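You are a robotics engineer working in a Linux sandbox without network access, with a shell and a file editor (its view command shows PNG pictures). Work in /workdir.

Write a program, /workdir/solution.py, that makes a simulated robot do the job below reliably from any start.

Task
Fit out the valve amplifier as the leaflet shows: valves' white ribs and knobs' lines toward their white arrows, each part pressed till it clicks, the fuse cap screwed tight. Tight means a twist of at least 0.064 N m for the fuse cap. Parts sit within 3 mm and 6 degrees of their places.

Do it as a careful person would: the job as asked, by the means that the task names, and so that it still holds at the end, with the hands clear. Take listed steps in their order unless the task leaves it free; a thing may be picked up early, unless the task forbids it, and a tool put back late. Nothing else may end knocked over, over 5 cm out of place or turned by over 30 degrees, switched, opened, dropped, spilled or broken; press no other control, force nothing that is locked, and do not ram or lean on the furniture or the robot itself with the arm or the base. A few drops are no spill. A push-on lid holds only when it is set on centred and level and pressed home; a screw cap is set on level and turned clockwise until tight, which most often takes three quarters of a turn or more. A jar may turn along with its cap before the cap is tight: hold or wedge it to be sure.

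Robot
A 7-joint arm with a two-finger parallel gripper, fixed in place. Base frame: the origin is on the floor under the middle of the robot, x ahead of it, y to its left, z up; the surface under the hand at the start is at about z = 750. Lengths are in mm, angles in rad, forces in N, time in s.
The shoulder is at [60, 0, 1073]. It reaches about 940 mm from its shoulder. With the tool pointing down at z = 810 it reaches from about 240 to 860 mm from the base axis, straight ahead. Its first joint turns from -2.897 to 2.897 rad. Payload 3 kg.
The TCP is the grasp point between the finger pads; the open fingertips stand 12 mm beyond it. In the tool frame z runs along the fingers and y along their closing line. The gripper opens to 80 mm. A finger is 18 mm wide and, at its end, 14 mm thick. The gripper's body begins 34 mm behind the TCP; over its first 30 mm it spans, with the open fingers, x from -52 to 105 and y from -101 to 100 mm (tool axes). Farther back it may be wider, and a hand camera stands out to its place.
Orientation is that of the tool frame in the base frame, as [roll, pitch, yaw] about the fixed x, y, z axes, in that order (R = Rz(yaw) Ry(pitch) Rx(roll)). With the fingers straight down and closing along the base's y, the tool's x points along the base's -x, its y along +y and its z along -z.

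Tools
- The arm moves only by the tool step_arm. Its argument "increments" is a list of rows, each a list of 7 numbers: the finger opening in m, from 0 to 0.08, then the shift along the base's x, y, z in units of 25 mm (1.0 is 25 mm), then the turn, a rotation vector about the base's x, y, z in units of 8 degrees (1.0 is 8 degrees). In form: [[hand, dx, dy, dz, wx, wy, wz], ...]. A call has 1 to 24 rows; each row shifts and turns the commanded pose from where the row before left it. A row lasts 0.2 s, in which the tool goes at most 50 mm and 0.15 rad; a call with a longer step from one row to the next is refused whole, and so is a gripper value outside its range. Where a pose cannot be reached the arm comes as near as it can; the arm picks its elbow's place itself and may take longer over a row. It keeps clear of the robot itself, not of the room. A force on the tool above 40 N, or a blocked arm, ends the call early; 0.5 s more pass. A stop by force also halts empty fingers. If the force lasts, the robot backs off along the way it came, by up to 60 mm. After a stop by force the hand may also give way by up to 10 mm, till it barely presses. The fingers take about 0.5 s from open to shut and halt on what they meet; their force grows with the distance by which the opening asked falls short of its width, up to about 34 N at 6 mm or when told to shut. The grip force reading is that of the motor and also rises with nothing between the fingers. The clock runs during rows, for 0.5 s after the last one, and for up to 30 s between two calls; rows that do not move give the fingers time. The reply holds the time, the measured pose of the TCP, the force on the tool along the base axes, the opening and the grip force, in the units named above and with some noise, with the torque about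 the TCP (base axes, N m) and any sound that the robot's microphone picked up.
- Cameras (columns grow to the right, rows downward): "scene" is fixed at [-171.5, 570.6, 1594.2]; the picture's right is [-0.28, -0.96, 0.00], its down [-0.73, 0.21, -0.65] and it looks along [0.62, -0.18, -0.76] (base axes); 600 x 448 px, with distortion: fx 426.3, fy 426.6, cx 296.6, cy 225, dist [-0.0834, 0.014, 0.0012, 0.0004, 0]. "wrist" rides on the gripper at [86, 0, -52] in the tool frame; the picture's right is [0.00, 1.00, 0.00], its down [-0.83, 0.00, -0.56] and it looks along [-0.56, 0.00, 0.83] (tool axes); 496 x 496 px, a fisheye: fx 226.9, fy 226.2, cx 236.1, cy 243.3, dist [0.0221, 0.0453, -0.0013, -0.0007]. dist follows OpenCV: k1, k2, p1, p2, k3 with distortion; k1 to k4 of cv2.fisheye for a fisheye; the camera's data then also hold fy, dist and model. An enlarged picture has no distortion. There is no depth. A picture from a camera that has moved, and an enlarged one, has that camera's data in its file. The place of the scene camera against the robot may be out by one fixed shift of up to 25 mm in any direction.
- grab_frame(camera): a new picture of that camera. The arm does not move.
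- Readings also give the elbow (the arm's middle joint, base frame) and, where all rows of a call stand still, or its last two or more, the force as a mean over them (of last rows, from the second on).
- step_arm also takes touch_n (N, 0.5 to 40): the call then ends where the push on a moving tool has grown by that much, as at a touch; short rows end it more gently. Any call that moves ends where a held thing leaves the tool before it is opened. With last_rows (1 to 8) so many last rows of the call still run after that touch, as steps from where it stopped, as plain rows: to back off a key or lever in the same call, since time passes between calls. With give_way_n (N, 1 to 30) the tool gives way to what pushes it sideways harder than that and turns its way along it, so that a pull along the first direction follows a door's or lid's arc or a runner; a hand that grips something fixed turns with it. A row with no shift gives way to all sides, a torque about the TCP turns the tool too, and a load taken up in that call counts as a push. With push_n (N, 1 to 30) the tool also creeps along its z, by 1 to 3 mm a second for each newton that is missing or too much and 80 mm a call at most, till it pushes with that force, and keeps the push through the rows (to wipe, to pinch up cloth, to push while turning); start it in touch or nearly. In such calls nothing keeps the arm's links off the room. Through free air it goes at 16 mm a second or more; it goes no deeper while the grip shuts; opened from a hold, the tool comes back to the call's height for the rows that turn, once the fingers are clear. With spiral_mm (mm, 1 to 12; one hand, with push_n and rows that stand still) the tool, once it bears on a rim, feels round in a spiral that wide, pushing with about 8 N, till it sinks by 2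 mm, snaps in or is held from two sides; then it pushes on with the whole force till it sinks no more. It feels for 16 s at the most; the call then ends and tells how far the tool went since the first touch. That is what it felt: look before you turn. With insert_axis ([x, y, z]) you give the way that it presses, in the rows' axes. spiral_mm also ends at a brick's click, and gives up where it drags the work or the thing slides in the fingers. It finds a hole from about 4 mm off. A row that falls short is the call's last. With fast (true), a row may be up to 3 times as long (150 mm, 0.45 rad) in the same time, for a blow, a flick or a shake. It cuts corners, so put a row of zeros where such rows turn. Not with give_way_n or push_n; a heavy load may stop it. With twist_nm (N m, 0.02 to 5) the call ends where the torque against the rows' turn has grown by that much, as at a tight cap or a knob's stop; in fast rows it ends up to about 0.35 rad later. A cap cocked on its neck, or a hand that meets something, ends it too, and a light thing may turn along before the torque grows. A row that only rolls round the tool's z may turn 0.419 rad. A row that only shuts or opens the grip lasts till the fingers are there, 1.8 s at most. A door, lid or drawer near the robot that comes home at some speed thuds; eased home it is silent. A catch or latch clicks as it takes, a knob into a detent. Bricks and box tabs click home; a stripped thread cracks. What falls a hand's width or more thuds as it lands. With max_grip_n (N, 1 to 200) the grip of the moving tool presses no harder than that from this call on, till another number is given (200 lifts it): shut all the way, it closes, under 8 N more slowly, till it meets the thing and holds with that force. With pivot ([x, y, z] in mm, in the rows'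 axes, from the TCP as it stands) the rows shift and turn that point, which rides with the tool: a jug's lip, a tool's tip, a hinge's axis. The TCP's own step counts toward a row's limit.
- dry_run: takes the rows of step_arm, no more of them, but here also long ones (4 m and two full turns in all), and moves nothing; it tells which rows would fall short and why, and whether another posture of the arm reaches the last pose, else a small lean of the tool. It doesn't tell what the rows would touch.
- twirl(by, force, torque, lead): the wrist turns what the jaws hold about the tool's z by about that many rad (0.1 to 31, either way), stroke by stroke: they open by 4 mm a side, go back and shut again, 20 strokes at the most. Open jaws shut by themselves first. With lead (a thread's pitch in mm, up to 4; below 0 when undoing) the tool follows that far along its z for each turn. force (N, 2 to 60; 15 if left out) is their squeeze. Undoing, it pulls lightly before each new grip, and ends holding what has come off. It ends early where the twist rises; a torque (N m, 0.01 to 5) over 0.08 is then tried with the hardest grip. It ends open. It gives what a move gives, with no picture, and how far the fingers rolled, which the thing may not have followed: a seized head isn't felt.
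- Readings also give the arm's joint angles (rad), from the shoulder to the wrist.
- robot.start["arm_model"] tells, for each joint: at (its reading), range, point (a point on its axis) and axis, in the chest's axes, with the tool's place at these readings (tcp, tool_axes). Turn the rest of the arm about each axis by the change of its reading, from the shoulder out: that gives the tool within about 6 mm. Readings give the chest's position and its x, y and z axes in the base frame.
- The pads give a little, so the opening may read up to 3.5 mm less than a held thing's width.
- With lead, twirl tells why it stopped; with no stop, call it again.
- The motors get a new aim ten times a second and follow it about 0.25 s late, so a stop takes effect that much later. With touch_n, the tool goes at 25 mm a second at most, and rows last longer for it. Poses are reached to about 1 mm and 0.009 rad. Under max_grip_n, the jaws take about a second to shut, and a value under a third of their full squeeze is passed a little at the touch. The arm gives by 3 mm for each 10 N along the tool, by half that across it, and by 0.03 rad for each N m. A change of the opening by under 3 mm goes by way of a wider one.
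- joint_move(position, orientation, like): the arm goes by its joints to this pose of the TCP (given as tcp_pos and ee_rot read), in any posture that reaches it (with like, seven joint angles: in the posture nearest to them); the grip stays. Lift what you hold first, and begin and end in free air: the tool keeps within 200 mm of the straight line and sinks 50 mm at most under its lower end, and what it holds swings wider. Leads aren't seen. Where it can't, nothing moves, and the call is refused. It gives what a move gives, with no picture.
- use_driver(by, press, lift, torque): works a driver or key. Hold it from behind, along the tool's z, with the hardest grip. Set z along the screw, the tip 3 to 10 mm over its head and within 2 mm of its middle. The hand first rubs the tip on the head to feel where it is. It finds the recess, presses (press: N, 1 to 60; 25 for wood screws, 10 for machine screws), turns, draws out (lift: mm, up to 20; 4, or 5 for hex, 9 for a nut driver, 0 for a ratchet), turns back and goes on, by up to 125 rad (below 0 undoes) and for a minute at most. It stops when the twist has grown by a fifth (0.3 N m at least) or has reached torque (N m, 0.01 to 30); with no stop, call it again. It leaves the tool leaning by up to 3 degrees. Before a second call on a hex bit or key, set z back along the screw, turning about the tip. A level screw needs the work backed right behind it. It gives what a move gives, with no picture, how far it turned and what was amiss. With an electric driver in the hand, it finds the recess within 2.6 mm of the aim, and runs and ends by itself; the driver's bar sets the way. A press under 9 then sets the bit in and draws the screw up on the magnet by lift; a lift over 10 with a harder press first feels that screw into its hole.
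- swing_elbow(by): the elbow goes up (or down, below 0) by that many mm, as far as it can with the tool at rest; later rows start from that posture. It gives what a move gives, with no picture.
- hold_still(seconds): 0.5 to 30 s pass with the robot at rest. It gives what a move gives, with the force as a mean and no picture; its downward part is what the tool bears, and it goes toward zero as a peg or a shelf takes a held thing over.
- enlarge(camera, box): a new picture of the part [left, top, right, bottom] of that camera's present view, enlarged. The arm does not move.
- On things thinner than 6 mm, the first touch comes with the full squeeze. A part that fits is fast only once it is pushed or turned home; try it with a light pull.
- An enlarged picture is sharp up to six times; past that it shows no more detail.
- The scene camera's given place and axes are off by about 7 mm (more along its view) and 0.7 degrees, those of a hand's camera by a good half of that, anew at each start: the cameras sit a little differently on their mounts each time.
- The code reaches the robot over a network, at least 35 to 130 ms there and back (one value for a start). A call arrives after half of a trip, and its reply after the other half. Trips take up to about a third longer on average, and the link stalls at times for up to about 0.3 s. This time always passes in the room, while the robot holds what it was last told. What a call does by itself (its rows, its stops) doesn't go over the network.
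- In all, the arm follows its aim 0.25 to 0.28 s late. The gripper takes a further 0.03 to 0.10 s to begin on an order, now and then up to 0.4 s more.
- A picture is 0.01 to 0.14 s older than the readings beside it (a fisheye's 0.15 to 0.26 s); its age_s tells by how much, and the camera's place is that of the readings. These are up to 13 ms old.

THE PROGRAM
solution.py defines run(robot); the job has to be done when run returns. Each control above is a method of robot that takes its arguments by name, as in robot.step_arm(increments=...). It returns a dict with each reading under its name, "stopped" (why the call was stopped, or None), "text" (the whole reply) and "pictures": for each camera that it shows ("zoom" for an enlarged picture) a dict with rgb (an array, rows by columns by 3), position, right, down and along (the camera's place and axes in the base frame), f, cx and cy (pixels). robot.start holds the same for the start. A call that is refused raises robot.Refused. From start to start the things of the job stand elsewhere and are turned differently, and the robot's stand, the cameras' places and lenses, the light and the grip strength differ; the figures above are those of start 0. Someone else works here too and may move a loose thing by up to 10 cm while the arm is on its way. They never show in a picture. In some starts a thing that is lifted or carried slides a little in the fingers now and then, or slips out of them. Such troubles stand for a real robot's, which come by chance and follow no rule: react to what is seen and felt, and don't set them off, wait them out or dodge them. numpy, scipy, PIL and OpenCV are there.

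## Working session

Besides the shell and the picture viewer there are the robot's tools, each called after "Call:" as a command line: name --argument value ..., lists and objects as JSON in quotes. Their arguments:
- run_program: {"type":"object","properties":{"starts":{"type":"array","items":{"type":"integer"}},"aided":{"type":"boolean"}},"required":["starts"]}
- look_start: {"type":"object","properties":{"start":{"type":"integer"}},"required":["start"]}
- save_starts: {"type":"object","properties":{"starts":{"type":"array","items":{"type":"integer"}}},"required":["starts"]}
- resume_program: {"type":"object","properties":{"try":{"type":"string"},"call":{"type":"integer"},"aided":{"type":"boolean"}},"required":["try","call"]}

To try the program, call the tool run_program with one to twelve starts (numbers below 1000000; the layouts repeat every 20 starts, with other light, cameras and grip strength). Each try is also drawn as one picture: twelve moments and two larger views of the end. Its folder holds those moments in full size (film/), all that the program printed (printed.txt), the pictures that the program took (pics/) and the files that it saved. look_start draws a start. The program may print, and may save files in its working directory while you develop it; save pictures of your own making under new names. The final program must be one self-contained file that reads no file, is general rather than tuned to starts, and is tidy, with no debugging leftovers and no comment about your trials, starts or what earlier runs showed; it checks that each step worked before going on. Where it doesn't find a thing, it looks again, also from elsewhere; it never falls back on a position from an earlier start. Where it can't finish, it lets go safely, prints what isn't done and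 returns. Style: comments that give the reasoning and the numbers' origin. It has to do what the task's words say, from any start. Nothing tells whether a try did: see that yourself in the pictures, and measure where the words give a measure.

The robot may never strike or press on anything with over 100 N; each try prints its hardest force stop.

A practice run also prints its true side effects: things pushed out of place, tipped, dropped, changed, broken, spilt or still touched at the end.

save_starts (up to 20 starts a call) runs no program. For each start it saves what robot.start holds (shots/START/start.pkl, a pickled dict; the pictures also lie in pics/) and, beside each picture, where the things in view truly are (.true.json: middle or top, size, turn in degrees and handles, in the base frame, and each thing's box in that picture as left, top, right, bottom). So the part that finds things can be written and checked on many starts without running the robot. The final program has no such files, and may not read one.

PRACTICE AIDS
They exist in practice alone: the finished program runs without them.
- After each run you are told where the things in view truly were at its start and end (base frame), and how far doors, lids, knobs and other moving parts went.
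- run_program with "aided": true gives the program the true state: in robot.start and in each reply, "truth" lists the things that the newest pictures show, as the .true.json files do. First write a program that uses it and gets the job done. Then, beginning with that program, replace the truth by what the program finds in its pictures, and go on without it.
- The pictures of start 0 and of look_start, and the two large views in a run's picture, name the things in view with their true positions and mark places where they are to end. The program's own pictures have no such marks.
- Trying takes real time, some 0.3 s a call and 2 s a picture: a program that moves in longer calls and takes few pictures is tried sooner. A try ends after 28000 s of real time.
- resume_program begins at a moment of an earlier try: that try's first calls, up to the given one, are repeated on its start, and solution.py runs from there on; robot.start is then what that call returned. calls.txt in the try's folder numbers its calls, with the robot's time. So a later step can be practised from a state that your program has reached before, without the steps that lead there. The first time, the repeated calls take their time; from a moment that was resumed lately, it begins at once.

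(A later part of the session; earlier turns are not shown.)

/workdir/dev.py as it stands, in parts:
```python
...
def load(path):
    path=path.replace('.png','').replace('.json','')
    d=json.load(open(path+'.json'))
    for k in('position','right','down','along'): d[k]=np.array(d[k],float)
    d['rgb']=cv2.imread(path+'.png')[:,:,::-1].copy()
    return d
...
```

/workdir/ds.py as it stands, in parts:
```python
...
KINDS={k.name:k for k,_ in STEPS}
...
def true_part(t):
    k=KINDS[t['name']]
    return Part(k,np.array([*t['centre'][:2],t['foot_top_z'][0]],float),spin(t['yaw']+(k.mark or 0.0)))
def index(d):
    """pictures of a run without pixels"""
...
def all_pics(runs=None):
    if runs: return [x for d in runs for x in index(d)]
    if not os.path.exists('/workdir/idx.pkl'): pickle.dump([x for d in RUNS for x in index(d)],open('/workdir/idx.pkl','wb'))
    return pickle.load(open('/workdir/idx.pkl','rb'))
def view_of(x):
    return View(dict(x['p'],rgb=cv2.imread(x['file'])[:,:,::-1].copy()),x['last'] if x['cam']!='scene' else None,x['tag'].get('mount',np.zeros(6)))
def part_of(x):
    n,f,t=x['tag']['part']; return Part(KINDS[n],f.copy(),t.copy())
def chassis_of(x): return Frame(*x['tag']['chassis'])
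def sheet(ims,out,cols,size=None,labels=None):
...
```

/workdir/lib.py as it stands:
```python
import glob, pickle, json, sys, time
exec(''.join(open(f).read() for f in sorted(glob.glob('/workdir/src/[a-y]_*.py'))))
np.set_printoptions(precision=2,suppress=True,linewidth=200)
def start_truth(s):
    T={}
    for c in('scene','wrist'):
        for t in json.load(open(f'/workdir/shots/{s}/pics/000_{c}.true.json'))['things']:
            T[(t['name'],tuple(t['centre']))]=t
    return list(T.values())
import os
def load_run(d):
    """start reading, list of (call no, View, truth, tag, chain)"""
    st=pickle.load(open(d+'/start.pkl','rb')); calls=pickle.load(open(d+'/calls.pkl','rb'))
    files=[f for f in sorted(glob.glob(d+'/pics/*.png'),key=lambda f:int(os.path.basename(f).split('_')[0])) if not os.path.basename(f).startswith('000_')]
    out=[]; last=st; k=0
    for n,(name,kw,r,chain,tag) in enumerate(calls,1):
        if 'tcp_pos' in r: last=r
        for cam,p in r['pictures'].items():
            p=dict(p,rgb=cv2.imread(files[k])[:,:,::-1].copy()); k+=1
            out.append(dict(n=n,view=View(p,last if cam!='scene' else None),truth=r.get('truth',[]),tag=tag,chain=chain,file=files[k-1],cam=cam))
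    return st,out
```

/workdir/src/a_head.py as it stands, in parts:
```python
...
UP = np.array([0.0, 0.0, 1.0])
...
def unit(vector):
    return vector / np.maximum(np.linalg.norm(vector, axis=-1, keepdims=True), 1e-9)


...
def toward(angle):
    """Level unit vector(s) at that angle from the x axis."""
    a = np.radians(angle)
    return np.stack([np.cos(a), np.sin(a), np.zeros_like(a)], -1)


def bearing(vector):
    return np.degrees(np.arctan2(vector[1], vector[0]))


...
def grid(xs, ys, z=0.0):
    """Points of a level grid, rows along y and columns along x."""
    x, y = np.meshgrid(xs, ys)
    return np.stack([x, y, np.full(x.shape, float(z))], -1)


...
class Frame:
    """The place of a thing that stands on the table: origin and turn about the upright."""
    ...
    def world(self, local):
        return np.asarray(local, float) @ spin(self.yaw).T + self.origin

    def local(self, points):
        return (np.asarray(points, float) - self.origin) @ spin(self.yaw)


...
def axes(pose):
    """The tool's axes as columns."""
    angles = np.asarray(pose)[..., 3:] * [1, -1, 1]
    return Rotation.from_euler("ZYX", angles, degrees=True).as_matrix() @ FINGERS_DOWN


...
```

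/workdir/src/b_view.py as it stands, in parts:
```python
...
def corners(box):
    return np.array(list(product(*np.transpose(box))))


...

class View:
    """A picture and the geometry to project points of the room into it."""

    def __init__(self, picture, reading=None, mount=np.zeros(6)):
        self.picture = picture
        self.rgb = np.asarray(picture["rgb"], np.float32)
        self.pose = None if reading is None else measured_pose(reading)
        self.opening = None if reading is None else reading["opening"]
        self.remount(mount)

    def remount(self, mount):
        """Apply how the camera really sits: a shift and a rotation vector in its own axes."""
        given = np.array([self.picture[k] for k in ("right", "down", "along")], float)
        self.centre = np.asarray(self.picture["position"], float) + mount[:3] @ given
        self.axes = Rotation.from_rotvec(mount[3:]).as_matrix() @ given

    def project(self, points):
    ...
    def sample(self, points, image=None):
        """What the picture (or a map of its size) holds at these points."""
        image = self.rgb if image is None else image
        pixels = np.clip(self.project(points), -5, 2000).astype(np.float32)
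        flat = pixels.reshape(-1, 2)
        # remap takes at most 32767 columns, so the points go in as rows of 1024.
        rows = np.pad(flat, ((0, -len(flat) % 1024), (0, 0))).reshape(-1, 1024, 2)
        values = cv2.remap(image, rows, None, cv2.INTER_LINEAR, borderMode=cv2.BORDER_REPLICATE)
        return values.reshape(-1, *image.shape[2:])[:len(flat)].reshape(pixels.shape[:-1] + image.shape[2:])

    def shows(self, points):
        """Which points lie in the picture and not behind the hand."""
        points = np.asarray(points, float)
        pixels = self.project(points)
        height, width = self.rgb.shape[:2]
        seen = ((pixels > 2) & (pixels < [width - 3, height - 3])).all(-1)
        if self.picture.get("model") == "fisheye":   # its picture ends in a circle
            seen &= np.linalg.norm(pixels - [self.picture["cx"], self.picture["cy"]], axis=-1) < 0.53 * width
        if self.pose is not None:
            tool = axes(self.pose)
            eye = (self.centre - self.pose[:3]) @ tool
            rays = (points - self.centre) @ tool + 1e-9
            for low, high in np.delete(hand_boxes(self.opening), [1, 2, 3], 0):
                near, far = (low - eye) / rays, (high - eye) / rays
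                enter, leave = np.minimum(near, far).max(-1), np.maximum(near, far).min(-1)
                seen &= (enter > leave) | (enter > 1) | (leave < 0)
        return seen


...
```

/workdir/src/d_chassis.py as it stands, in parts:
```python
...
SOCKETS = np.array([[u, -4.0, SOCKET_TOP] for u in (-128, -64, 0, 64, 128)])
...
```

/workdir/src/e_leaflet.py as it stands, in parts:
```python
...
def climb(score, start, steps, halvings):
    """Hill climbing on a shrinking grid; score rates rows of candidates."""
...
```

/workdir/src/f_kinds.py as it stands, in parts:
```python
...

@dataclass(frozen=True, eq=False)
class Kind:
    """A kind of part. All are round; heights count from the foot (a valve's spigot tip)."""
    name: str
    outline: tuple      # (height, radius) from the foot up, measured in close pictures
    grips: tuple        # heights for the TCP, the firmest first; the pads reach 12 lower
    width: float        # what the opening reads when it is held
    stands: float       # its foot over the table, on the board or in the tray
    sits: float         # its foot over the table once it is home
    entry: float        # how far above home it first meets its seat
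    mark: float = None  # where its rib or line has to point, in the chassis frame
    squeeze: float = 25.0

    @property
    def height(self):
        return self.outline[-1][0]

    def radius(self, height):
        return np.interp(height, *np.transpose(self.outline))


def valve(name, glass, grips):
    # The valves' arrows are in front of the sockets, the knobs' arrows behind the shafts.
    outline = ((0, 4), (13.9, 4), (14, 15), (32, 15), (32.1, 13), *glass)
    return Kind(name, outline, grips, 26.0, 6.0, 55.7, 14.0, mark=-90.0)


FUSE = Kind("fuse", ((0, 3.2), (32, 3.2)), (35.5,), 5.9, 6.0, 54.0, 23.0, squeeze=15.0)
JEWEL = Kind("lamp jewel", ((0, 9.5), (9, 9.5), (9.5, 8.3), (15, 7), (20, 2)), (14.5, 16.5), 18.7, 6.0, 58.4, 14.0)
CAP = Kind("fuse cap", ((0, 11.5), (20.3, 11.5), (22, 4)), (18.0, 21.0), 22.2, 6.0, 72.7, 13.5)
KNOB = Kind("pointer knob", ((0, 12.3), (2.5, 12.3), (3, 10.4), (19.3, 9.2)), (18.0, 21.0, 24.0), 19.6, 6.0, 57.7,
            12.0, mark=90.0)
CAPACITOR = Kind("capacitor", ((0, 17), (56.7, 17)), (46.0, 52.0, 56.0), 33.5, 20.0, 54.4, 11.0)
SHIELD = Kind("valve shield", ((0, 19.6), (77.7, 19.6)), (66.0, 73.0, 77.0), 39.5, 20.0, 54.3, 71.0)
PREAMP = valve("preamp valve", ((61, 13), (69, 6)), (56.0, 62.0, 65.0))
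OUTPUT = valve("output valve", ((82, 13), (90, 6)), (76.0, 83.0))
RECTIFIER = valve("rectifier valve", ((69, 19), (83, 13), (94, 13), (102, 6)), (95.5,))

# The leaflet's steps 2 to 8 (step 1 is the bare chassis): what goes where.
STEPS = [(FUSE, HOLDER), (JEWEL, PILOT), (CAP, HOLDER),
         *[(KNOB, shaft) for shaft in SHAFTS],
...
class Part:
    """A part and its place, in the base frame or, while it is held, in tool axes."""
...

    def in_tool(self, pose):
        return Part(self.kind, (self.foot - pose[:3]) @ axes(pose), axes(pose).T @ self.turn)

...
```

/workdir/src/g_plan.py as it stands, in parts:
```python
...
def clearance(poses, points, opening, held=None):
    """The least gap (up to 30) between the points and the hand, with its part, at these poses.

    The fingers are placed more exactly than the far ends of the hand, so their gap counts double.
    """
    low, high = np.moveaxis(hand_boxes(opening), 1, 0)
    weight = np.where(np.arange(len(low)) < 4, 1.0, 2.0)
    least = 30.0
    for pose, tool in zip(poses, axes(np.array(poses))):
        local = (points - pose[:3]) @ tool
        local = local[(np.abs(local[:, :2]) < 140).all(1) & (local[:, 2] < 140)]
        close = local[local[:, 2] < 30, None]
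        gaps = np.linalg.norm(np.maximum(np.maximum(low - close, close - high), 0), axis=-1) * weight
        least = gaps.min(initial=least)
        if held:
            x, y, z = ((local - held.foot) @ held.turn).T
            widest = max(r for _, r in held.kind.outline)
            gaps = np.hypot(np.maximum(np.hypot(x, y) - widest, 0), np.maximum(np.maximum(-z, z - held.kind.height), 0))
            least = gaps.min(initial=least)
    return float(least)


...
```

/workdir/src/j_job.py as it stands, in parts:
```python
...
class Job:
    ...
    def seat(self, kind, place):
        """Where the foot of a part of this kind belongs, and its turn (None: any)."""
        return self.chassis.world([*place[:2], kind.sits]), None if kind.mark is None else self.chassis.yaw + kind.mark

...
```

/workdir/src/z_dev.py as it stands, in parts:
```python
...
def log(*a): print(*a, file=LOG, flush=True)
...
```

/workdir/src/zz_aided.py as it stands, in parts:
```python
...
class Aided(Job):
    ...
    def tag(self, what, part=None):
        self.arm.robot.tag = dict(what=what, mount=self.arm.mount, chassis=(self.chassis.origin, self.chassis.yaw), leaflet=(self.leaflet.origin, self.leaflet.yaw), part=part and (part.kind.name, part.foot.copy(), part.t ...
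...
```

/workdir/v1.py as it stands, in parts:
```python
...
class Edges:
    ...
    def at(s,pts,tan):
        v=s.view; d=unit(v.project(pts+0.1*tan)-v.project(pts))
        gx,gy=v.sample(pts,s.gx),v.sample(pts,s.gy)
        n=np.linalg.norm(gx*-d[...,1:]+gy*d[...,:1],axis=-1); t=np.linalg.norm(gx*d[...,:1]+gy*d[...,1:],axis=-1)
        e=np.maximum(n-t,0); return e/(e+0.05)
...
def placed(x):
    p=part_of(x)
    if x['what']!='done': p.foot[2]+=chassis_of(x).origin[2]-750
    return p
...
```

```bash
cd /workdir && cat > col.py <<'E'
from v1 import *
P=all_pics()
white={}
for run in sorted({x['run'] for x in P}):
    xs=[x for x in P if x['run']==run]; tag=[x for x in xs if x['what']][0]['tag']; ch=Frame(*tag['chassis']); W=[]
    for x in [x for x in xs if x['what'] is None and x['cam']=='zoom']:
        v=view_of(x); v.remount(tag['mount']); W.append(np.median(v.sample(ch.world((SOCKETS[:,None]+12.5*toward(np.arange(0,360,30.))).reshape(-1,3))),0))
    white[run]=np.median(W,0); print(run,white[run],np.std(W,0))
pickle.dump(white,open('white.pkl','wb'))
PATCH={'fuse':(15,23,3.05,3.05),'lamp jewel':(13,19,8,4.5),'fuse cap':(3,19,11.4,11.4),'pointer knob':(19.2,19.2,2,7.5),'capacitor':(45,55,17,17),'valve shield':(77.6,77.6,10,16),'preamp valve':(17,30,14.8,14.8),'output valve':(17,30,14.8,14.8),'rectifier valve':(17,30,14.8,14.8)}
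for name,(h0,h1,r0,r1) in PATCH.items():
  for what in('loc','pre','done'):
    C=[]
    for x in [x for x in P if x['what']==what and x['tag']['part'][0]==name]:
        v=view_of(x); p=placed(x); eye=(v.centre-p.foot)@p.turn; t=np.linspace(0,1,4)[:,None,None]
        pts=(r0+t*(r1-r0))*toward(bearing(eye)+np.linspace(-50,50,9))+(h0+t*(h1-h0))*UP
        c=np.log(np.median(v.sample(p.at(pts)).reshape(-1,3),0)+10)-np.log(white[x['run']]+10); C.append([c[1],c[0]-c[1],c[2]-c[1]])
    C=np.array(C); print(f'{name:16s}{what:5s}',np.median(C,0),'  5%',np.percentile(C,5,axis=0),'95%',np.percentile(C,95,axis=0))
E
python3 col.py
```

```text
020_start27 [177.64 156.58 132.  ] [13.47 13.6  13.54]
021_start40 [183.75 159.   131.9 ] [12.49 11.51 10.45]
021_start52 [206.08 188.72 156.98] [13.18 13.05 12.6 ]
021_start55 [193.6  176.05 154.55] [16.52 17.28 18.14]
021_start56 [160.12 143.08 122.63] [4.58 4.87 5.36]
022_start60 [175.   154.5  133.48] [11.52 11.29 11.46]
022_start61 [174.4  156.08 131.21] [13.63 13.49 13.22]
022_start62 [215.96 205.11 181.67] [16.08 17.63 17.93]
022_start63 [179.16 166.   147.  ] [6.57 7.84 8.58]
022_start64 [173.7  160.48 137.19] [8.16 9.52 9.92]
022_start65 [195.57 178.85 152.22] [11.86 11.88 12.52]
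022_start66 [213.94 192.34 162.17] [20.09 19.64 18.61]
022_start68 [210.85 186.95 157.44] [19.72 19.23 17.66]
022_start69 [181.84 161.36 131.01] [10.95 10.29  9.5 ]
022_start70 [211.85 190.81 164.49] [10.15 10.89 11.75]
022_start71 [167.39 153.92 130.74] [9.01 9.15 9.4 ]
022_start75 [168.92 156.79 136.72] [12.49 13.17 13.47]
fuse            loc   [-0.32  0.01 -0.02]   5% [-0.38 -0.   -0.03] 95% [-0.18  0.02 -0.  ]
fuse            pre   [-0.29  0.04 -0.05]   5% [-0.36  0.02 -0.07] 95% [-0.21  0.05 -0.03]
fuse            done  [-1.05  0.08 -0.01]   5% [-1.16  0.01 -0.06] 95% [-0.91  0.12  0.04]
lamp jewel      loc   [-1.46  1.34 -0.09]   5% [-1.58  1.28 -0.13] 95% [-1.36  1.38 -0.06]
lamp jewel      pre   [-1.66  1.37 -0.13]   5% [-1.8   0.25 -0.38] 95% [-1.05  1.54 -0.03]
lamp jewel      done  [-1.74  1.5  -0.02]   5% [-1.85  1.42 -0.1 ] 95% [-1.63  1.62  0.08]
fuse cap        loc   [-1.48  0.16 -0.23]   5% [-1.57  0.14 -0.24] 95% [-1.43  0.17 -0.2 ]
fuse cap        pre   [-1.6   0.16 -0.2 ]   5% [-1.73  0.15 -0.23] 95% [-1.49  0.17 -0.18]
fuse cap        done  [-1.89  0.01  0.05]   5% [-1.95 -0.02  0.01] 95% [-1.75  0.05  0.07]
pointer knob    loc   [ 0.11  0.   -0.04]   5% [ 0.02 -0.   -0.05] 95% [ 0.2   0.01 -0.03]
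pointer knob    pre   [-0.14  0.02 -0.08]   5% [-0.32  0.01 -0.12] 95% [ 0.03  0.06 -0.05]
pointer knob    done  [-0.13  0.01 -0.06]   5% [-0.4   0.   -0.08] 95% [-0.03  0.06 -0.03]
capacitor       loc   [-0.33  0.25 -1.42]   5% [-0.42  0.24 -1.51] 95% [-0.27  0.27 -1.35]
capacitor       pre   [-0.37  0.26 -1.55]   5% [-0.52  0.24 -1.59] 95% [-0.29  0.27 -1.36]
capacitor       done  [-0.38  0.24 -1.27]   5% [-0.54  0.22 -1.33] 95% [-0.24  0.25 -1.23]
valve shield    loc   [-0.6   0.06  0.06]   5% [-0.7   0.05  0.06] 95% [-0.53  0.07  0.07]
valve shield    pre   [-0.71  0.07  0.07]   5% [-0.82  0.06  0.06] 95% [-0.63  0.08  0.08]
valve shield    done  [-0.75  0.09  0.06]   5% [-0.87  0.07  0.  ] 95% [-0.63  0.15  0.07]
preamp valve    loc   [-1.43  0.14 -0.19]   5% [-1.49  0.12 -0.21] 95% [-1.3   0.16 -0.12]
preamp valve    pre   [-1.54  0.15 -0.21]   5% [-1.76  0.14 -0.3 ] 95% [-1.28  0.18 -0.17]
preamp valve    done  [-1.65 -0.07  0.13]   5% [-1.83 -0.12  0.1 ] 95% [-1.53 -0.03  0.17]
output valve    loc   [-1.08  0.35 -0.41]   5% [-1.22  0.32 -0.44] 95% [-1.01  0.37 -0.38]
output valve    pre   [-1.17  0.37 -0.43]   5% [-1.44  0.34 -0.49] 95% [-1.07  0.41 -0.35]
output valve    done  [-1.23  0.36 -0.25]   5% [-1.33  0.33 -0.33] 95% [-1.11  0.39 -0.21]
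rectifier valve loc   [-1.32  0.75 -0.23]   5% [-1.39  0.7  -0.24] 95% [-1.21  0.78 -0.21]
rectifier valve pre   [-1.4   0.78 -0.25]   5% [-1.51  0.65 -0.28] 95% [-1.26  0.85 -0.23]
rectifier valve done  [-1.47  0.89  0.02]   5% [-1.55  0.85 -0.01] 95% [-1.37  0.93  0.05]
```

```bash
cd /workdir && python3 - <<'E'
p='src/f_kinds.py'; s=open(p).read()
i=s.index('@dataclass(frozen=True, eq=False)'); j=s.index("# The leaflet's steps")
s=s[:i]+'''@dataclass(frozen=True, eq=False)
class Kind:
    """A kind of part. All are round; heights count from the foot (a valve's spigot tip).

    Shapes and colours were measured in close pictures, seats by touch.
    """
    name: str
    outline: tuple      # (height, radius) from the foot up: the room that it takes
    rims: tuple         # the same for the circles that show as edges
    patch: tuple        # the same for the two ends of a band of even colour
    colour: tuple       # that colour, see tint
    grips: tuple        # heights for the TCP, the firmest first; the pads reach 12 lower
    width: float        # what the opening reads when it is held
    stands: float       # its foot over the table, on the board or in the tray
    sits: float         # its foot over the table once it is home
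    entry: float        # how far above home it first meets its seat
    mark: float = None  # where its rib or line has to point, in the chassis frame
    squeeze: float = 25.0

    @property
    def height(self):
        return self.outline[-1][0]

    @property
    def radius(self):
        return max(radius for _, radius in self.outline)


def valve(name, glass, getter, colour, grips):
    """Valves share a base; they differ in its colour, the glass and the silver getter on top."""
    # Their arrows are in front of the sockets.
    return Kind(name, ((0, 4), (13.9, 4), (14, 15), (32, 15), (32.1, 13), *glass), ((15.2, 14.8), (32, 14.5), *getter),
                ((17, 14.8), (30, 14.8)), colour, grips, width=26.0, stands=6.0, sits=55.7, entry=14.0, mark=-90.0)


FUSE = Kind("fuse", ((0, 3.2), (32, 3.2)), ((0.3, 3.1), (5, 3.0), (25.8, 3.1), (31.4, 3.1)),
            ((15, 3), (23, 3)), (-0.3, 0.02, -0.03),
            (35.5,), width=5.9, stands=6.0, sits=54.0, entry=23.0, squeeze=15.0)
JEWEL = Kind("lamp jewel", ((0, 10.4), (10, 10.4), (10.9, 8.8), (16.5, 7.8), (20, 3.5)),
             ((-0.3, 10.4), (10.9, 8.8), (16.5, 7.8), (20, 3.5)), ((15, 8), (19, 4.5)), (-1.55, 1.37, -0.1),
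             (14.5, 16.5), width=18.7, stands=6.0, sits=58.4, entry=14.0)
CAP = Kind("fuse cap", ((0, 11.5), (20.8, 11.5), (22, 4)), ((-0.4, 11.4), (20.8, 11.35)),
           ((3, 11.4), (19, 11.4)), (-1.55, 0.14, -0.18),
           (18.0, 21.0), width=22.2, stands=6.0, sits=72.7, entry=13.5)
KNOB = Kind("pointer knob", ((0, 13), (3, 13), (3.5, 10.6), (19.3, 9.8)), ((1.5, 13), (3.5, 10.6), (19.15, 9.1)),
            ((19.2, 3), (19.2, 7.5)), (0.0, 0.01, -0.05),
            (18.0, 21.0, 24.0), width=19.6, stands=6.0, sits=57.7, entry=12.0, mark=90.0)   # arrows behind
CAPACITOR = Kind("capacitor", ((0, 17), (56.7, 17)), ((0.8, 16.9), (55.15, 17.1), (56.65, 13.55)),
                 ((44, 17), (56.6, 15)), (-0.3, 0.25, -1.45),
                 (46.0, 52.0, 56.0), width=33.5, stands=20.0, sits=54.4, entry=11.0)
SHIELD = Kind("valve shield", ((0, 19.8), (77.7, 19.8)), ((-0.5, 19.8), (75.45, 19.8), (77.55, 17.75), (77.6, 8)),
              ((77.6, 10), (77.6, 16)), (-0.65, 0.07, 0.06),
              (66.0, 73.0, 77.0), width=39.5, stands=20.0, sits=54.3, entry=71.0)
PREAMP = valve("preamp valve", ((61, 13), (69, 6)), ((60.5, 12.8), (66.2, 11.7)),
               (-1.48, 0.14, -0.19), (56.0, 62.0, 65.0))
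OUTPUT = valve("output valve", ((82, 13.5), (90, 6)), ((81.2, 13.3), (87, 12.2)),
               (-1.12, 0.36, -0.42), (76.0, 83.0))
RECTIFIER = valve("rectifier valve", ((69, 19), (83, 13.5), (94, 13.5), (102, 6)), ((93.6, 13.4), (98.6, 11.9)),
                  (-1.35, 0.76, -0.24), (95.5,))
FUSE_STAND = ((0, 8.9), (11.6, 8.9))    # the black block that the fuse is stuck in

'''+s[j:]
s=s.replace('''    def in_tool(self, pose):''','''    def moved(self, shift=np.zeros(3), rotation=np.zeros(3)):
        """Shifted, and turned about its middle by a rotation vector."""
        turn = Rotation.from_rotvec(rotation, degrees=True).as_matrix()
        middle = self.at(self.kind.height / 2 * UP)
        return Part(self.kind, middle + shift + turn @ (self.foot - middle), turn @ self.turn)

    def box(self, margin):
        reach = self.kind.radius + margin
        return self.at(corners([(-reach, -reach, 0), (reach, reach, self.kind.height)]))

    def in_tool(self, pose):''')
open(p,'w').write(s)
p='src/g_plan.py'; s=open(p).read()
s=s.replace('''            widest = max(r for _, r in held.kind.outline)
            gaps = np.hypot(np.maximum(np.hypot(x, y) - widest, 0), np.maximum(np.maximum(-z, z - held.kind.height), 0))''','''            gaps = np.hypot(np.maximum(np.hypot(x, y) - held.kind.radius, 0), z - np.clip(z, 0, held.kind.height))''')
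open(p,'w').write(s)
p='src/b_view.py'; s=open(p).read()
i=s.index('        image = self.rgb if image is None else image'); j=s.index('    def shows(')
s=s[:i]+'''        return read_at(self.rgb if image is None else image, self.project(points))

    def scale(self, point):
        """The size of a pixel at this point."""
        side = np.cross(point - self.centre, self.axes[1])
        return 1.0 / np.linalg.norm(self.project(point + unit(side)) - self.project(point))

'''+s[j:]
s=s.replace('''class View:''','''def read_at(image, pixels):
    """Interpolated values of an image at an array of (column, row)."""
    flat = np.clip(pixels, -5, 2000).astype(np.float32).reshape(-1, 2)
    # remap takes at most 32767 columns, so the pixels go in as rows of 1024.
    rows = np.pad(flat, ((0, -len(flat) % 1024), (0, 0))).reshape(-1, 1024, 2)
    values = cv2.remap(image, rows, None, cv2.INTER_LINEAR, borderMode=cv2.BORDER_REPLICATE)
    return values.reshape(-1, *image.shape[2:])[:len(flat)].reshape(pixels.shape[:-1] + image.shape[2:])


class View:''')
s=s.replace('''        self.remount(mount)

''','''        self.edge_maps = {}
        self.remount(mount)

''',1)
s=s.replace('''    def shows(self''','''    def edges(self, blur):
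        """The edge map for a blur in pixels, taken in steps of a half octave so that maps get reused."""
        blur = 2 ** (round(2 * np.log2(max(blur, 1.0))) / 2)
        if blur not in self.edge_maps:
            self.edge_maps[blur] = edge_map(self.rgb, blur)
        return self.edge_maps[blur]

    def shows(self''')
s=s.replace('''class View:''','''def doubled(x, y):
    """Directions with their angle doubled, so that opposite ones are the same."""
    return np.stack([x * x - y * y, 2 * x * y], -1)


def edge_map(rgb, blur):
    """The doubled direction across the edge at each pixel, times a strength from 0 to 1.

    A step of a quarter in brightness gives about half the strength, whatever the light.
    """
    image = cv2.GaussianBlur(np.log(rgb + 10), (0, 0), blur)
    x, y = (cv2.Sobel(image, -1, *order, scale=blur / 8) for order in ((1, 0), (0, 1)))
    size = np.sqrt((x * x + y * y).sum(-1, keepdims=True))
    return doubled(x, y).sum(-2) / ((size + 1e-4) * (size + 0.12))


class View:''')
open(p,'w').write(s)
E
cat > src/fa_sight.py <<'E'


# ---------------------------------------------------------------- seeing parts

LEVEL = np.eye(6)[:2]    # the freedoms of a standing part: shifts along x and y


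def contour(part, view, above):
    """Points (in the part's frame) and tangents of its rims and side lines that the view shows.

    What is lower than above counts as hidden in a stand or a seat.
    """
    eye = (view.centre - part.foot) @ part.turn
    rims = np.array(part.kind.rims, float)
    angles = bearing(eye) + np.arange(0, 360, 10.0)
    points = [radius * toward(angles) + height * UP for height, radius in rims]
    tangents = [toward(angles + 90)] * len(rims)
    for (low, wide), (high, narrow) in zip(rims, rims[1:]):
        # Rays graze a cone at this angle to either side of the direction toward the eye.
        cosine = (wide + (eye[2] - low) * (narrow - wide) / (high - low)) / (np.hypot(*eye[:2]) + 1e-9)
        if high - low > 2.5 and abs(cosine) < 0.8:
            for side in toward(bearing(eye) + np.degrees(np.arccos(cosine)) * np.array([-1, 1])):
                start, end = wide * side + low * UP, narrow * side + high * UP
                points.append(start + np.linspace(0.1, 0.9, 8)[:, None] * (end - start))
                tangents.append(np.tile(unit(end - start), (8, 1)))
    points, tangents = np.vstack(points), np.vstack(tangents)
    rays = (eye - points) / (eye - points)[:, 2:]
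    x, y, z = np.moveaxis(points[:, None] + np.geomspace(0.3, np.ptp(rims[:, 0]), 24)[:, None] * rays[:, None], -1, 0)
    hidden = (np.hypot(x, y) < np.interp(z, *rims.T, 0, 0) - 0.15).any(1)
    seen = ~hidden & (points[:, 2] >= above) & view.shows(part.at(points))
    return points[seen], tangents[seen]


def fit_part(view, part, freedoms=LEVEL, reach=3.0, above=-1.0):
    """Move the part's model until its contour lies on the picture's edges. Returns score and part.

    Each freedom is a row of shift and rotation vector; up to reach times each is searched.
    The score is about 0.5 for a true match and near 0 for clutter.
    """
    value, scale = 0.0, view.scale(part.at(part.kind.height / 2 * UP))
    for blur in (0.8, 0.35, 0.15):
        points, tangents = contour(part, view, above)
        if len(points) < 25:
            return 0.0, part
        pixels = view.project(part.at(points))
        across = -doubled(*unit(view.project(part.at(points + 0.1 * tangents)) - pixels).T)
        slopes = np.array([view.project(part.moved(*np.split(row, 2)).at(points)) - pixels for row in freedoms])
        edges = view.edges(blur / scale)

        def score(rows):
            return (read_at(edges, pixels + np.tensordot(rows, slopes, 1)) * across).sum(-1).mean(-1)

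        starts = np.array(list(product(np.arange(-reach, reach + 0.1), repeat=len(freedoms))))
        best, value = climb(score, starts[score(starts).argmax()], [blur / 2] * len(freedoms), 2)
        part, reach = part.moved(*np.split(best @ freedoms, 2)), 0.0
    return value, part


def tint(rgb, white):
    """Lightness, redness and blueness as logarithms against white, which cancels the light."""
    red, green, blue = np.log((rgb + 10) / (white + 10))
    return np.array([green, red - green, blue - green])


def colour_miss(view, part, white):
    """How far the part's colour is off, in units of what shade and reflections can change."""
    kind = part.kind
    angles = bearing((view.centre - part.foot) @ part.turn) + np.linspace(-50, 50, 9)
    points = [radius * toward(angles) + height * UP for height, radius in np.linspace(*kind.patch, 4)]
    seen = tint(np.median(view.sample(part.at(np.vstack(points))), 0), white)
    return np.abs((seen - kind.colour) / ([0.5, 0.12, 0.15] + np.abs(kind.colour) * [0, 0.2, 0.2])).max()


def rim_peaks(view, kind, spot, half, level):
    """Likely places for the kind's foot around spot, from circles in top views at its rims' heights."""
    pitch = 0.8
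    span = np.arange(-half, half, pitch)
    total = 0.0
    for height, radius in kind.rims:
        top = grid(spot[0] + span, spot[1] + span, level + height)
        edges = edge_map(view.sample(top), 1.0)
        ring = grid(*[np.arange(-26, 27) * pitch] * 2)
        weight = np.exp(-(np.linalg.norm(ring, axis=-1) - radius) ** 2)
        kernel = doubled(*np.moveaxis(unit(ring), -1, 0)[:2]) * (weight / weight.sum())[..., None]
        total = total + sum(cv2.filter2D(edges[..., k], -1, kernel[..., k]) for k in (0, 1)) / len(kind.rims)
    rows, columns = np.nonzero((total == ndimage.maximum_filter(total, 13)) & (total > 0.05))
    return [(total[rows[k], columns[k]], np.array([spot[0] + span[columns[k]], spot[1] + span[rows[k]], level]))
            for k in np.argsort(-total[rows, columns])[:12]]
E
cat > d1.py <<'E'
from ds import *
P=all_pics(); white=pickle.load(open('white.pkl','rb'))
what=sys.argv[1]; xs=[x for x in P if x['what']==what][::int(sys.argv[2])]
R=[]; t0=time.time()
for x in xs:
    v=view_of(x); ch=chassis_of(x); T=[true_part(t) for t in x['truth'] if t['name'] in KINDS]
    spot={'tray':ch.world([310,-35,0]),'board':ch.world([-290,-110,0])}.get(what)
    half=150
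    if spot is None: spot=part_of(x).foot; half=110 if what.startswith('loc') else 70
    T=[t for t in T if np.abs(t.foot-spot)[:2].max()<half-10 and t.foot[2]<780]
    got=set()
    for k in KINDS.values():
        if (k.height<40)!=(ch.local(spot)[0]<0) and len(sys.argv)<4: continue
        for rank,(pk,foot) in enumerate(rim_peaks(v,k,spot,half,ch.origin[2]+k.stands)):
            sc,p=fit_part(v,Part(k,foot),reach=2,above=12 if k is FUSE else -1); cm=colour_miss(v,p,white[x['run']])
            d=[(np.linalg.norm((t.foot-p.foot)[:2]),i) for i,t in enumerate(T) if t.kind is k]; ok=bool(d) and min(d)[0]<3
            if k is CAP and not d and ch.local(spot)[0]<0:
                j=[t.foot for t in T if t.kind in(FUSE,JEWEL)]
                ok=None
            if ok: got.add(min(d)[1])
            R.append((k.name,ok,pk,sc,cm,rank,x['run'],x['n'],ch.local(p.foot)[:2]))
    for i,t in enumerate(T):
        if i not in got and v.shows(t.at([[0,0,0],[0,0,t.kind.height]])).all(): R.append((t.kind.name,'miss',0,0,0,0,x['run'],x['n'],ch.local(t.foot)[:2]))
print(what,len(xs),'pictures',(time.time()-t0)/len(xs),'s each')
pickle.dump(R,open(f'/tmp/d_{what}.pkl','wb'))
for name in KINDS:
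    t=np.array([r[2:6] for r in R if r[0]==name and r[1] is True]); f=np.array([r[2:6] for r in R if r[0]==name and r[1] in(False,None)]); m=sum(r[0]==name and r[1]=='miss' for r in R)
    if not len(f): continue
    if len(t): print(f'{name:16s} true {len(t)} miss {m} peak',np.percentile(t[:,0],[0,10,50]),'score',np.percentile(t[:,1],[0,10,50]),'colour',np.percentile(t[:,2],[50,90,100]),'rank',t[:,3].max())
    print(f'{name:16s}    false: score of right colour',np.sort(f[f[:,2]<1.2,1])[::-1][:(6 if name!='fuse cap' else 30)],'any',np.sort(f[:,1])[::-1][:3])
E
(python3 d1.py tray 1 > /tmp/a.txt 2>&1 & python3 d1.py board 1 > /tmp/b.txt 2>&1; wait); cat /tmp/a.txt /tmp/b.txt
```

```text
Traceback (most recent call last):
  File "/workdir/d1.py", line 14, in <module>
    for rank,(pk,foot) in enumerate(rim_peaks(v,k,spot,half,ch.origin[2]+k.stands)):
                                    ^^^^^^^^^
NameError: name 'rim_peaks' is not defined
Traceback (most recent call last):
  File "/workdir/d1.py", line 14, in <module>
    for rank,(pk,foot) in enumerate(rim_peaks(v,k,spot,half,ch.origin[2]+k.stands)):
                                    ^^^^^^^^^
NameError: name 'rim_peaks' is not defined
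```

```bash
cd /workdir && mv src/fa_sight.py src/h_sight.py && (python3 d1.py tray 1 > /tmp/a.txt 2>&1 & python3 d1.py board 1 > /tmp/b.txt 2>&1; wait); cat /tmp/a.txt /tmp/b.txt
```

```text
tray 22 pictures 0.9281862107190219 s each
capacitor           false: score of right colour [0.61] any [0.61 0.49 0.48]
preamp valve        false: score of right colour [0.34 0.34 0.33 0.33 0.33 0.33] any [0.63 0.5  0.48]
valve shield        false: score of right colour [0.35 0.34 0.34 0.33 0.32 0.32] any [0.35 0.34 0.34]
rectifier valve     false: score of right colour [0.33] any [0.64 0.54 0.53]
output valve        false: score of right colour [0.55 0.51 0.51 0.51 0.5  0.5 ] any [0.67 0.59 0.56]
board 22 pictures 0.6753568974408236 s each
fuse                false: score of right colour [0.45 0.37 0.37 0.37 0.37 0.37] any [0.78 0.68 0.61]
lamp jewel          false: score of right colour [0.38 0.29 0.29 0.28 0.28 0.27] any [0.56 0.52 0.5 ]
fuse cap            false: score of right colour [0.74 0.74 0.67 0.67 0.66 0.65 0.65 0.64 0.63 0.62 0.62 0.61 0.61 0.57 0.22 0.21 0.2  0.19 0.18 0.08 0.  ] any [0.74 0.74 0.68]
pointer knob        false: score of right colour [0.42 0.39 0.32 0.31 0.3  0.27] any [0.48 0.46 0.45]
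```

```bash
cd /workdir && sed -i 's/ok=bool(d) and min(d)\[0\]<3/ok=bool(d and min(d)[0]<3)/' d1.py && (python3 d1.py tray 1 > /tmp/a.txt 2>&1 & python3 d1.py board 1 > /tmp/b.txt 2>&1; wait); cat /tmp/a.txt /tmp/b.txt; (python3 d1.py loc 1 > /tmp/a.txt 2>&1 & python3 d1.py pre_wide 2 > /tmp/b.txt 2>&1; wait); cat /tmp/a.txt /tmp/b.txt
```

```text
tray 22 pictures 1.064330902966586 s each
capacitor        true 45 miss 0 peak [0.17 0.28 0.49] score [0.56 0.58 0.6 ] colour [1.03 1.3  1.88] rank 11.0
capacitor           false: score of right colour [0.61] any [0.61 0.49 0.48]
preamp valve     true 44 miss 0 peak [0.31 0.31 0.35] score [0.4  0.43 0.48] colour [0.59 1.24 1.82] rank 2.0
preamp valve        false: score of right colour [0.34 0.34 0.33 0.33 0.33 0.33] any [0.63 0.5  0.48]
valve shield     true 44 miss 0 peak [0.36 0.42 0.45] score [0.44 0.49 0.54] colour [0.48 0.81 1.12] rank 1.0
valve shield        false: score of right colour [0.35 0.34 0.34 0.33 0.32 0.32] any [0.35 0.34 0.34]
rectifier valve  true 21 miss 0 peak [0.2  0.26 0.3 ] score [0.3  0.32 0.39] colour [0.49 0.75 1.28] rank 6.0
rectifier valve     false: score of right colour [0.33] any [0.64 0.54 0.53]
output valve     true 40 miss 3 peak [0.19 0.22 0.28] score [0.27 0.31 0.41] colour [0.67 1.96 2.04] rank 11.0
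output valve        false: score of right colour [0.55 0.51 0.51 0.51 0.5  0.5 ] any [0.67 0.59 0.56]
board 22 pictures 0.7449865557930686 s each
fuse             true 17 miss 0 peak [0.23 0.26 0.31] score [0.43 0.53 0.59] colour [0.15 0.3  0.56] rank 2.0
fuse                false: score of right colour [0.45 0.37 0.37 0.37 0.37 0.37] any [0.78 0.68 0.61]
lamp jewel       true 18 miss 1 peak [0.32 0.33 0.38] score [0.35 0.36 0.41] colour [0.43 0.56 0.64] rank 1.0
lamp jewel          false: score of right colour [0.38 0.29 0.29 0.28 0.28 0.27] any [0.56 0.52 0.5 ]
fuse cap            false: score of right colour [0.74 0.74 0.67 0.67 0.66 0.65 0.65 0.64 0.63 0.62 0.62 0.61 0.61 0.57 0.22 0.21 0.2  0.19 0.18 0.08 0.  ] any [0.74 0.74 0.68]
pointer knob     true 84 miss 0 peak [0.25 0.33 0.36] score [0.33 0.5  0.51] colour [0.23 0.35 0.48] rank 7.0
pointer knob        false: score of right colour [0.42 0.39 0.32 0.31 0.3  0.27] any [0.48 0.46 0.45]
loc 147 pictures 0.7456693519540385 s each
fuse             true 12 miss 0 peak [0.23 0.23 0.24] score [0.27 0.28 0.36] colour [0.08 0.24 0.3 ] rank 3.0
fuse                false: score of right colour [0.39 0.38 0.35 0.35 0.35 0.35] any [0.59 0.57 0.56]
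lamp jewel       true 22 miss 0 peak [0.33 0.34 0.36] score [0.38 0.41 0.44] colour [0.31 0.73 0.85] rank 2.0
lamp jewel          false: score of right colour [0.31 0.29 0.27 0.27 0.27 0.26] any [0.45 0.45 0.44]
fuse cap         true 1 miss 0 peak [0.48 0.48 0.48] score [0.67 0.67 0.67] colour [0.4 0.4 0.4] rank 0.0
fuse cap            false: score of right colour [0.72 0.72 0.72 0.71 0.71 0.71 0.71 0.7  0.7  0.7  0.7  0.7  0.7  0.7  0.7  0.7  0.7  0.7  0.69 0.69 0.69 0.69 0.69 0.69 0.68 0.68 0.68 0.68 0.67 0.67] any [0.72 0.72 0.72]
pointer knob     true 209 miss 0 peak [0.19 0.25 0.36] score [0.28 0.52 0.54] colour [0.16 0.33 0.84] rank 9.0
pointer knob        false: score of right colour [0.56 0.55 0.52 0.5  0.5  0.5 ] any [0.56 0.55 0.52]
capacitor        true 22 miss 0 peak [0.14 0.5  0.52] score [0.58 0.61 0.63] colour [0.25 0.4  0.44] rank 9.0
capacitor           false: score of right colour [0.64 0.63 0.61 0.6 ] any [0.64 0.63 0.61]
preamp valve     true 67 miss 0 peak [0.2  0.25 0.29] score [0.33 0.4  0.47] colour [0.33 1.06 1.54] rank 3.0
preamp valve        false: score of right colour [0.4  0.33 0.32 0.31 0.3  0.3 ] any [0.5  0.4  0.37]
valve shield     true 75 miss 0 peak [0.11 0.18 0.4 ] score [0.36 0.42 0.52] colour [0.34 0.68 1.35] rank 10.0
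valve shield        false: score of right colour [0.53 0.51 0.48 0.28 0.28 0.28] any [0.53 0.51 0.48]
rectifier valve  true 34 miss 0 peak [0.15 0.15 0.21] score [0.33 0.34 0.39] colour [0.66 0.96 1.18] rank 5.0
rectifier valve     false: score of right colour [0.3  0.29 0.08 0.04] any [0.54 0.52 0.45]
output valve     true 61 miss 2 peak [0.12 0.15 0.23] score [0.23 0.27 0.39] colour [0.59 2.03 2.1 ] rank 9.0
output valve        false: score of right colour [0.47 0.46 0.44 0.42 0.4  0.36] any [0.53 0.47 0.47]
pre_wide 107 pictures 0.511916944913775 s each
fuse             true 5 miss 3 peak [0.14 0.14 0.18] score [0.25 0.26 0.29] colour [0.6  0.74 0.77] rank 10.0
fuse                false: score of right colour [0.33 0.31 0.29 0.29 0.29 0.29] any [0.49 0.49 0.44]
lamp jewel       true 8 miss 1 peak [0.25 0.26 0.3 ] score [0.32 0.33 0.37] colour [0.4  0.71 0.84] rank 0.0
lamp jewel          false: score of right colour [0.24] any [0.47 0.47 0.44]
fuse cap         true 7 miss 0 peak [0.46 0.49 0.51] score [0.64 0.65 0.68] colour [0.81 1.09 1.18] rank 0.0
fuse cap            false: score of right colour [0.73 0.73 0.72 0.72 0.7  0.7  0.69 0.69 0.69 0.69 0.68 0.68 0.67 0.65 0.64 0.45 0.42 0.37 0.36 0.36 0.32 0.32 0.31 0.3  0.3  0.3  0.28 0.27 0.26 0.26] any [0.73 0.73 0.72]
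pointer knob     true 75 miss 2 peak [0.15 0.19 0.32] score [0.   0.37 0.49] colour [0.8  1.63 3.18] rank 10.0
pointer knob        false: score of right colour [0.55 0.54 0.54 0.54 0.54 0.54] any [0.55 0.54 0.54]
capacitor        true 15 miss 0 peak [0.38 0.47 0.49] score [0.49 0.57 0.61] colour [0.49 0.67 0.97] rank 0.0
capacitor           false: score of right colour [] any [0.4  0.39 0.38]
preamp valve     true 35 miss 0 peak [0.15 0.16 0.24] score [0.21 0.26 0.37] colour [0.73 1.16 1.24] rank 2.0
preamp valve        false: score of right colour [0.39 0.31 0.3  0.29 0.29 0.29] any [0.39 0.38 0.35]
valve shield     true 35 miss 0 peak [0.1  0.2  0.36] score [0.34 0.37 0.48] colour [0.57 0.75 0.83] rank 9.0
valve shield        false: score of right colour [0.37 0.34 0.29 0.27 0.22 0.21] any [0.37 0.34 0.29]
rectifier valve  true 13 miss 0 peak [0.14 0.15 0.27] score [0.36 0.37 0.4 ] colour [0.73 1.64 1.73] rank 4.0
rectifier valve     false: score of right colour [] any [0.35 0.34 0.34]
output valve     true 33 miss 4 peak [0.14 0.16 0.24] score [0.16 0.25 0.4 ] colour [0.83 2.09 2.14] rank 3.0
output valve        false: score of right colour [0.44 0.4  0.39 0.38 0.36 0.35] any [0.44 0.4  0.4 ]
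```

```bash
cd /workdir && cat > d2.py <<'E'
from ds import *
P={(x['run'],x['n']):x for x in all_pics()}
def crop(x,k,uv,lab=''):
    v=view_of(x); ch=chassis_of(x); p=Part(k,ch.world([*uv,k.stands])); pts,_=contour(p,v,12 if k is FUSE else -1)
    c=v.project(p.at(k.height/2*UP)); s=220/(max(k.height,35)*1.3/v.scale(p.foot))
    im=cv2.warpAffine(v.rgb*1.2,np.array([[s,0,110-s*c[0]],[0,s,110-s*c[1]]]),(220,220)); im=np.clip(im,0,255).astype(np.uint8)
    for q in (v.project(p.at(pts))-c)*s+110: cv2.circle(im,tuple((q*16).astype(int)),12,(0,255,255),-1,cv2.LINE_AA,4)
    return im
if __name__=='__main__':
    R=[r for w in('tray','board','loc') for r in pickle.load(open(f'/tmp/d_{w}.pkl','rb'))]
    ims=[];L=[]
    for name,k in KINDS.items():
        if k is CAP: continue
        f=sorted([r for r in R if r[0]==name and r[1] is False and r[4]<1.2],key=lambda r:-r[3]); f=[f[i] for i in(0,3,6,12,20) if i<len(f)]
        t=sorted([r for r in R if r[0]==name and r[1] is True],key=lambda r:r[3]); t=[t[i] for i in (0,2,5,9)]
        for r in (f+[None]*5)[:5]+t:
            if r is None: ims.append(np.zeros((220,220,3))); L.append(''); continue
            ims.append(crop(P[r[6],r[7]],k,r[8])); L.append(f"{'T' if r[1] else 'F'} {name[:7]} {r[3]:.2f} c{r[4]:.1f}")
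    sheet(ims,'/tmp/m.png',9,190,L)
E
python3 d2.py
```

```text
(no output)
```

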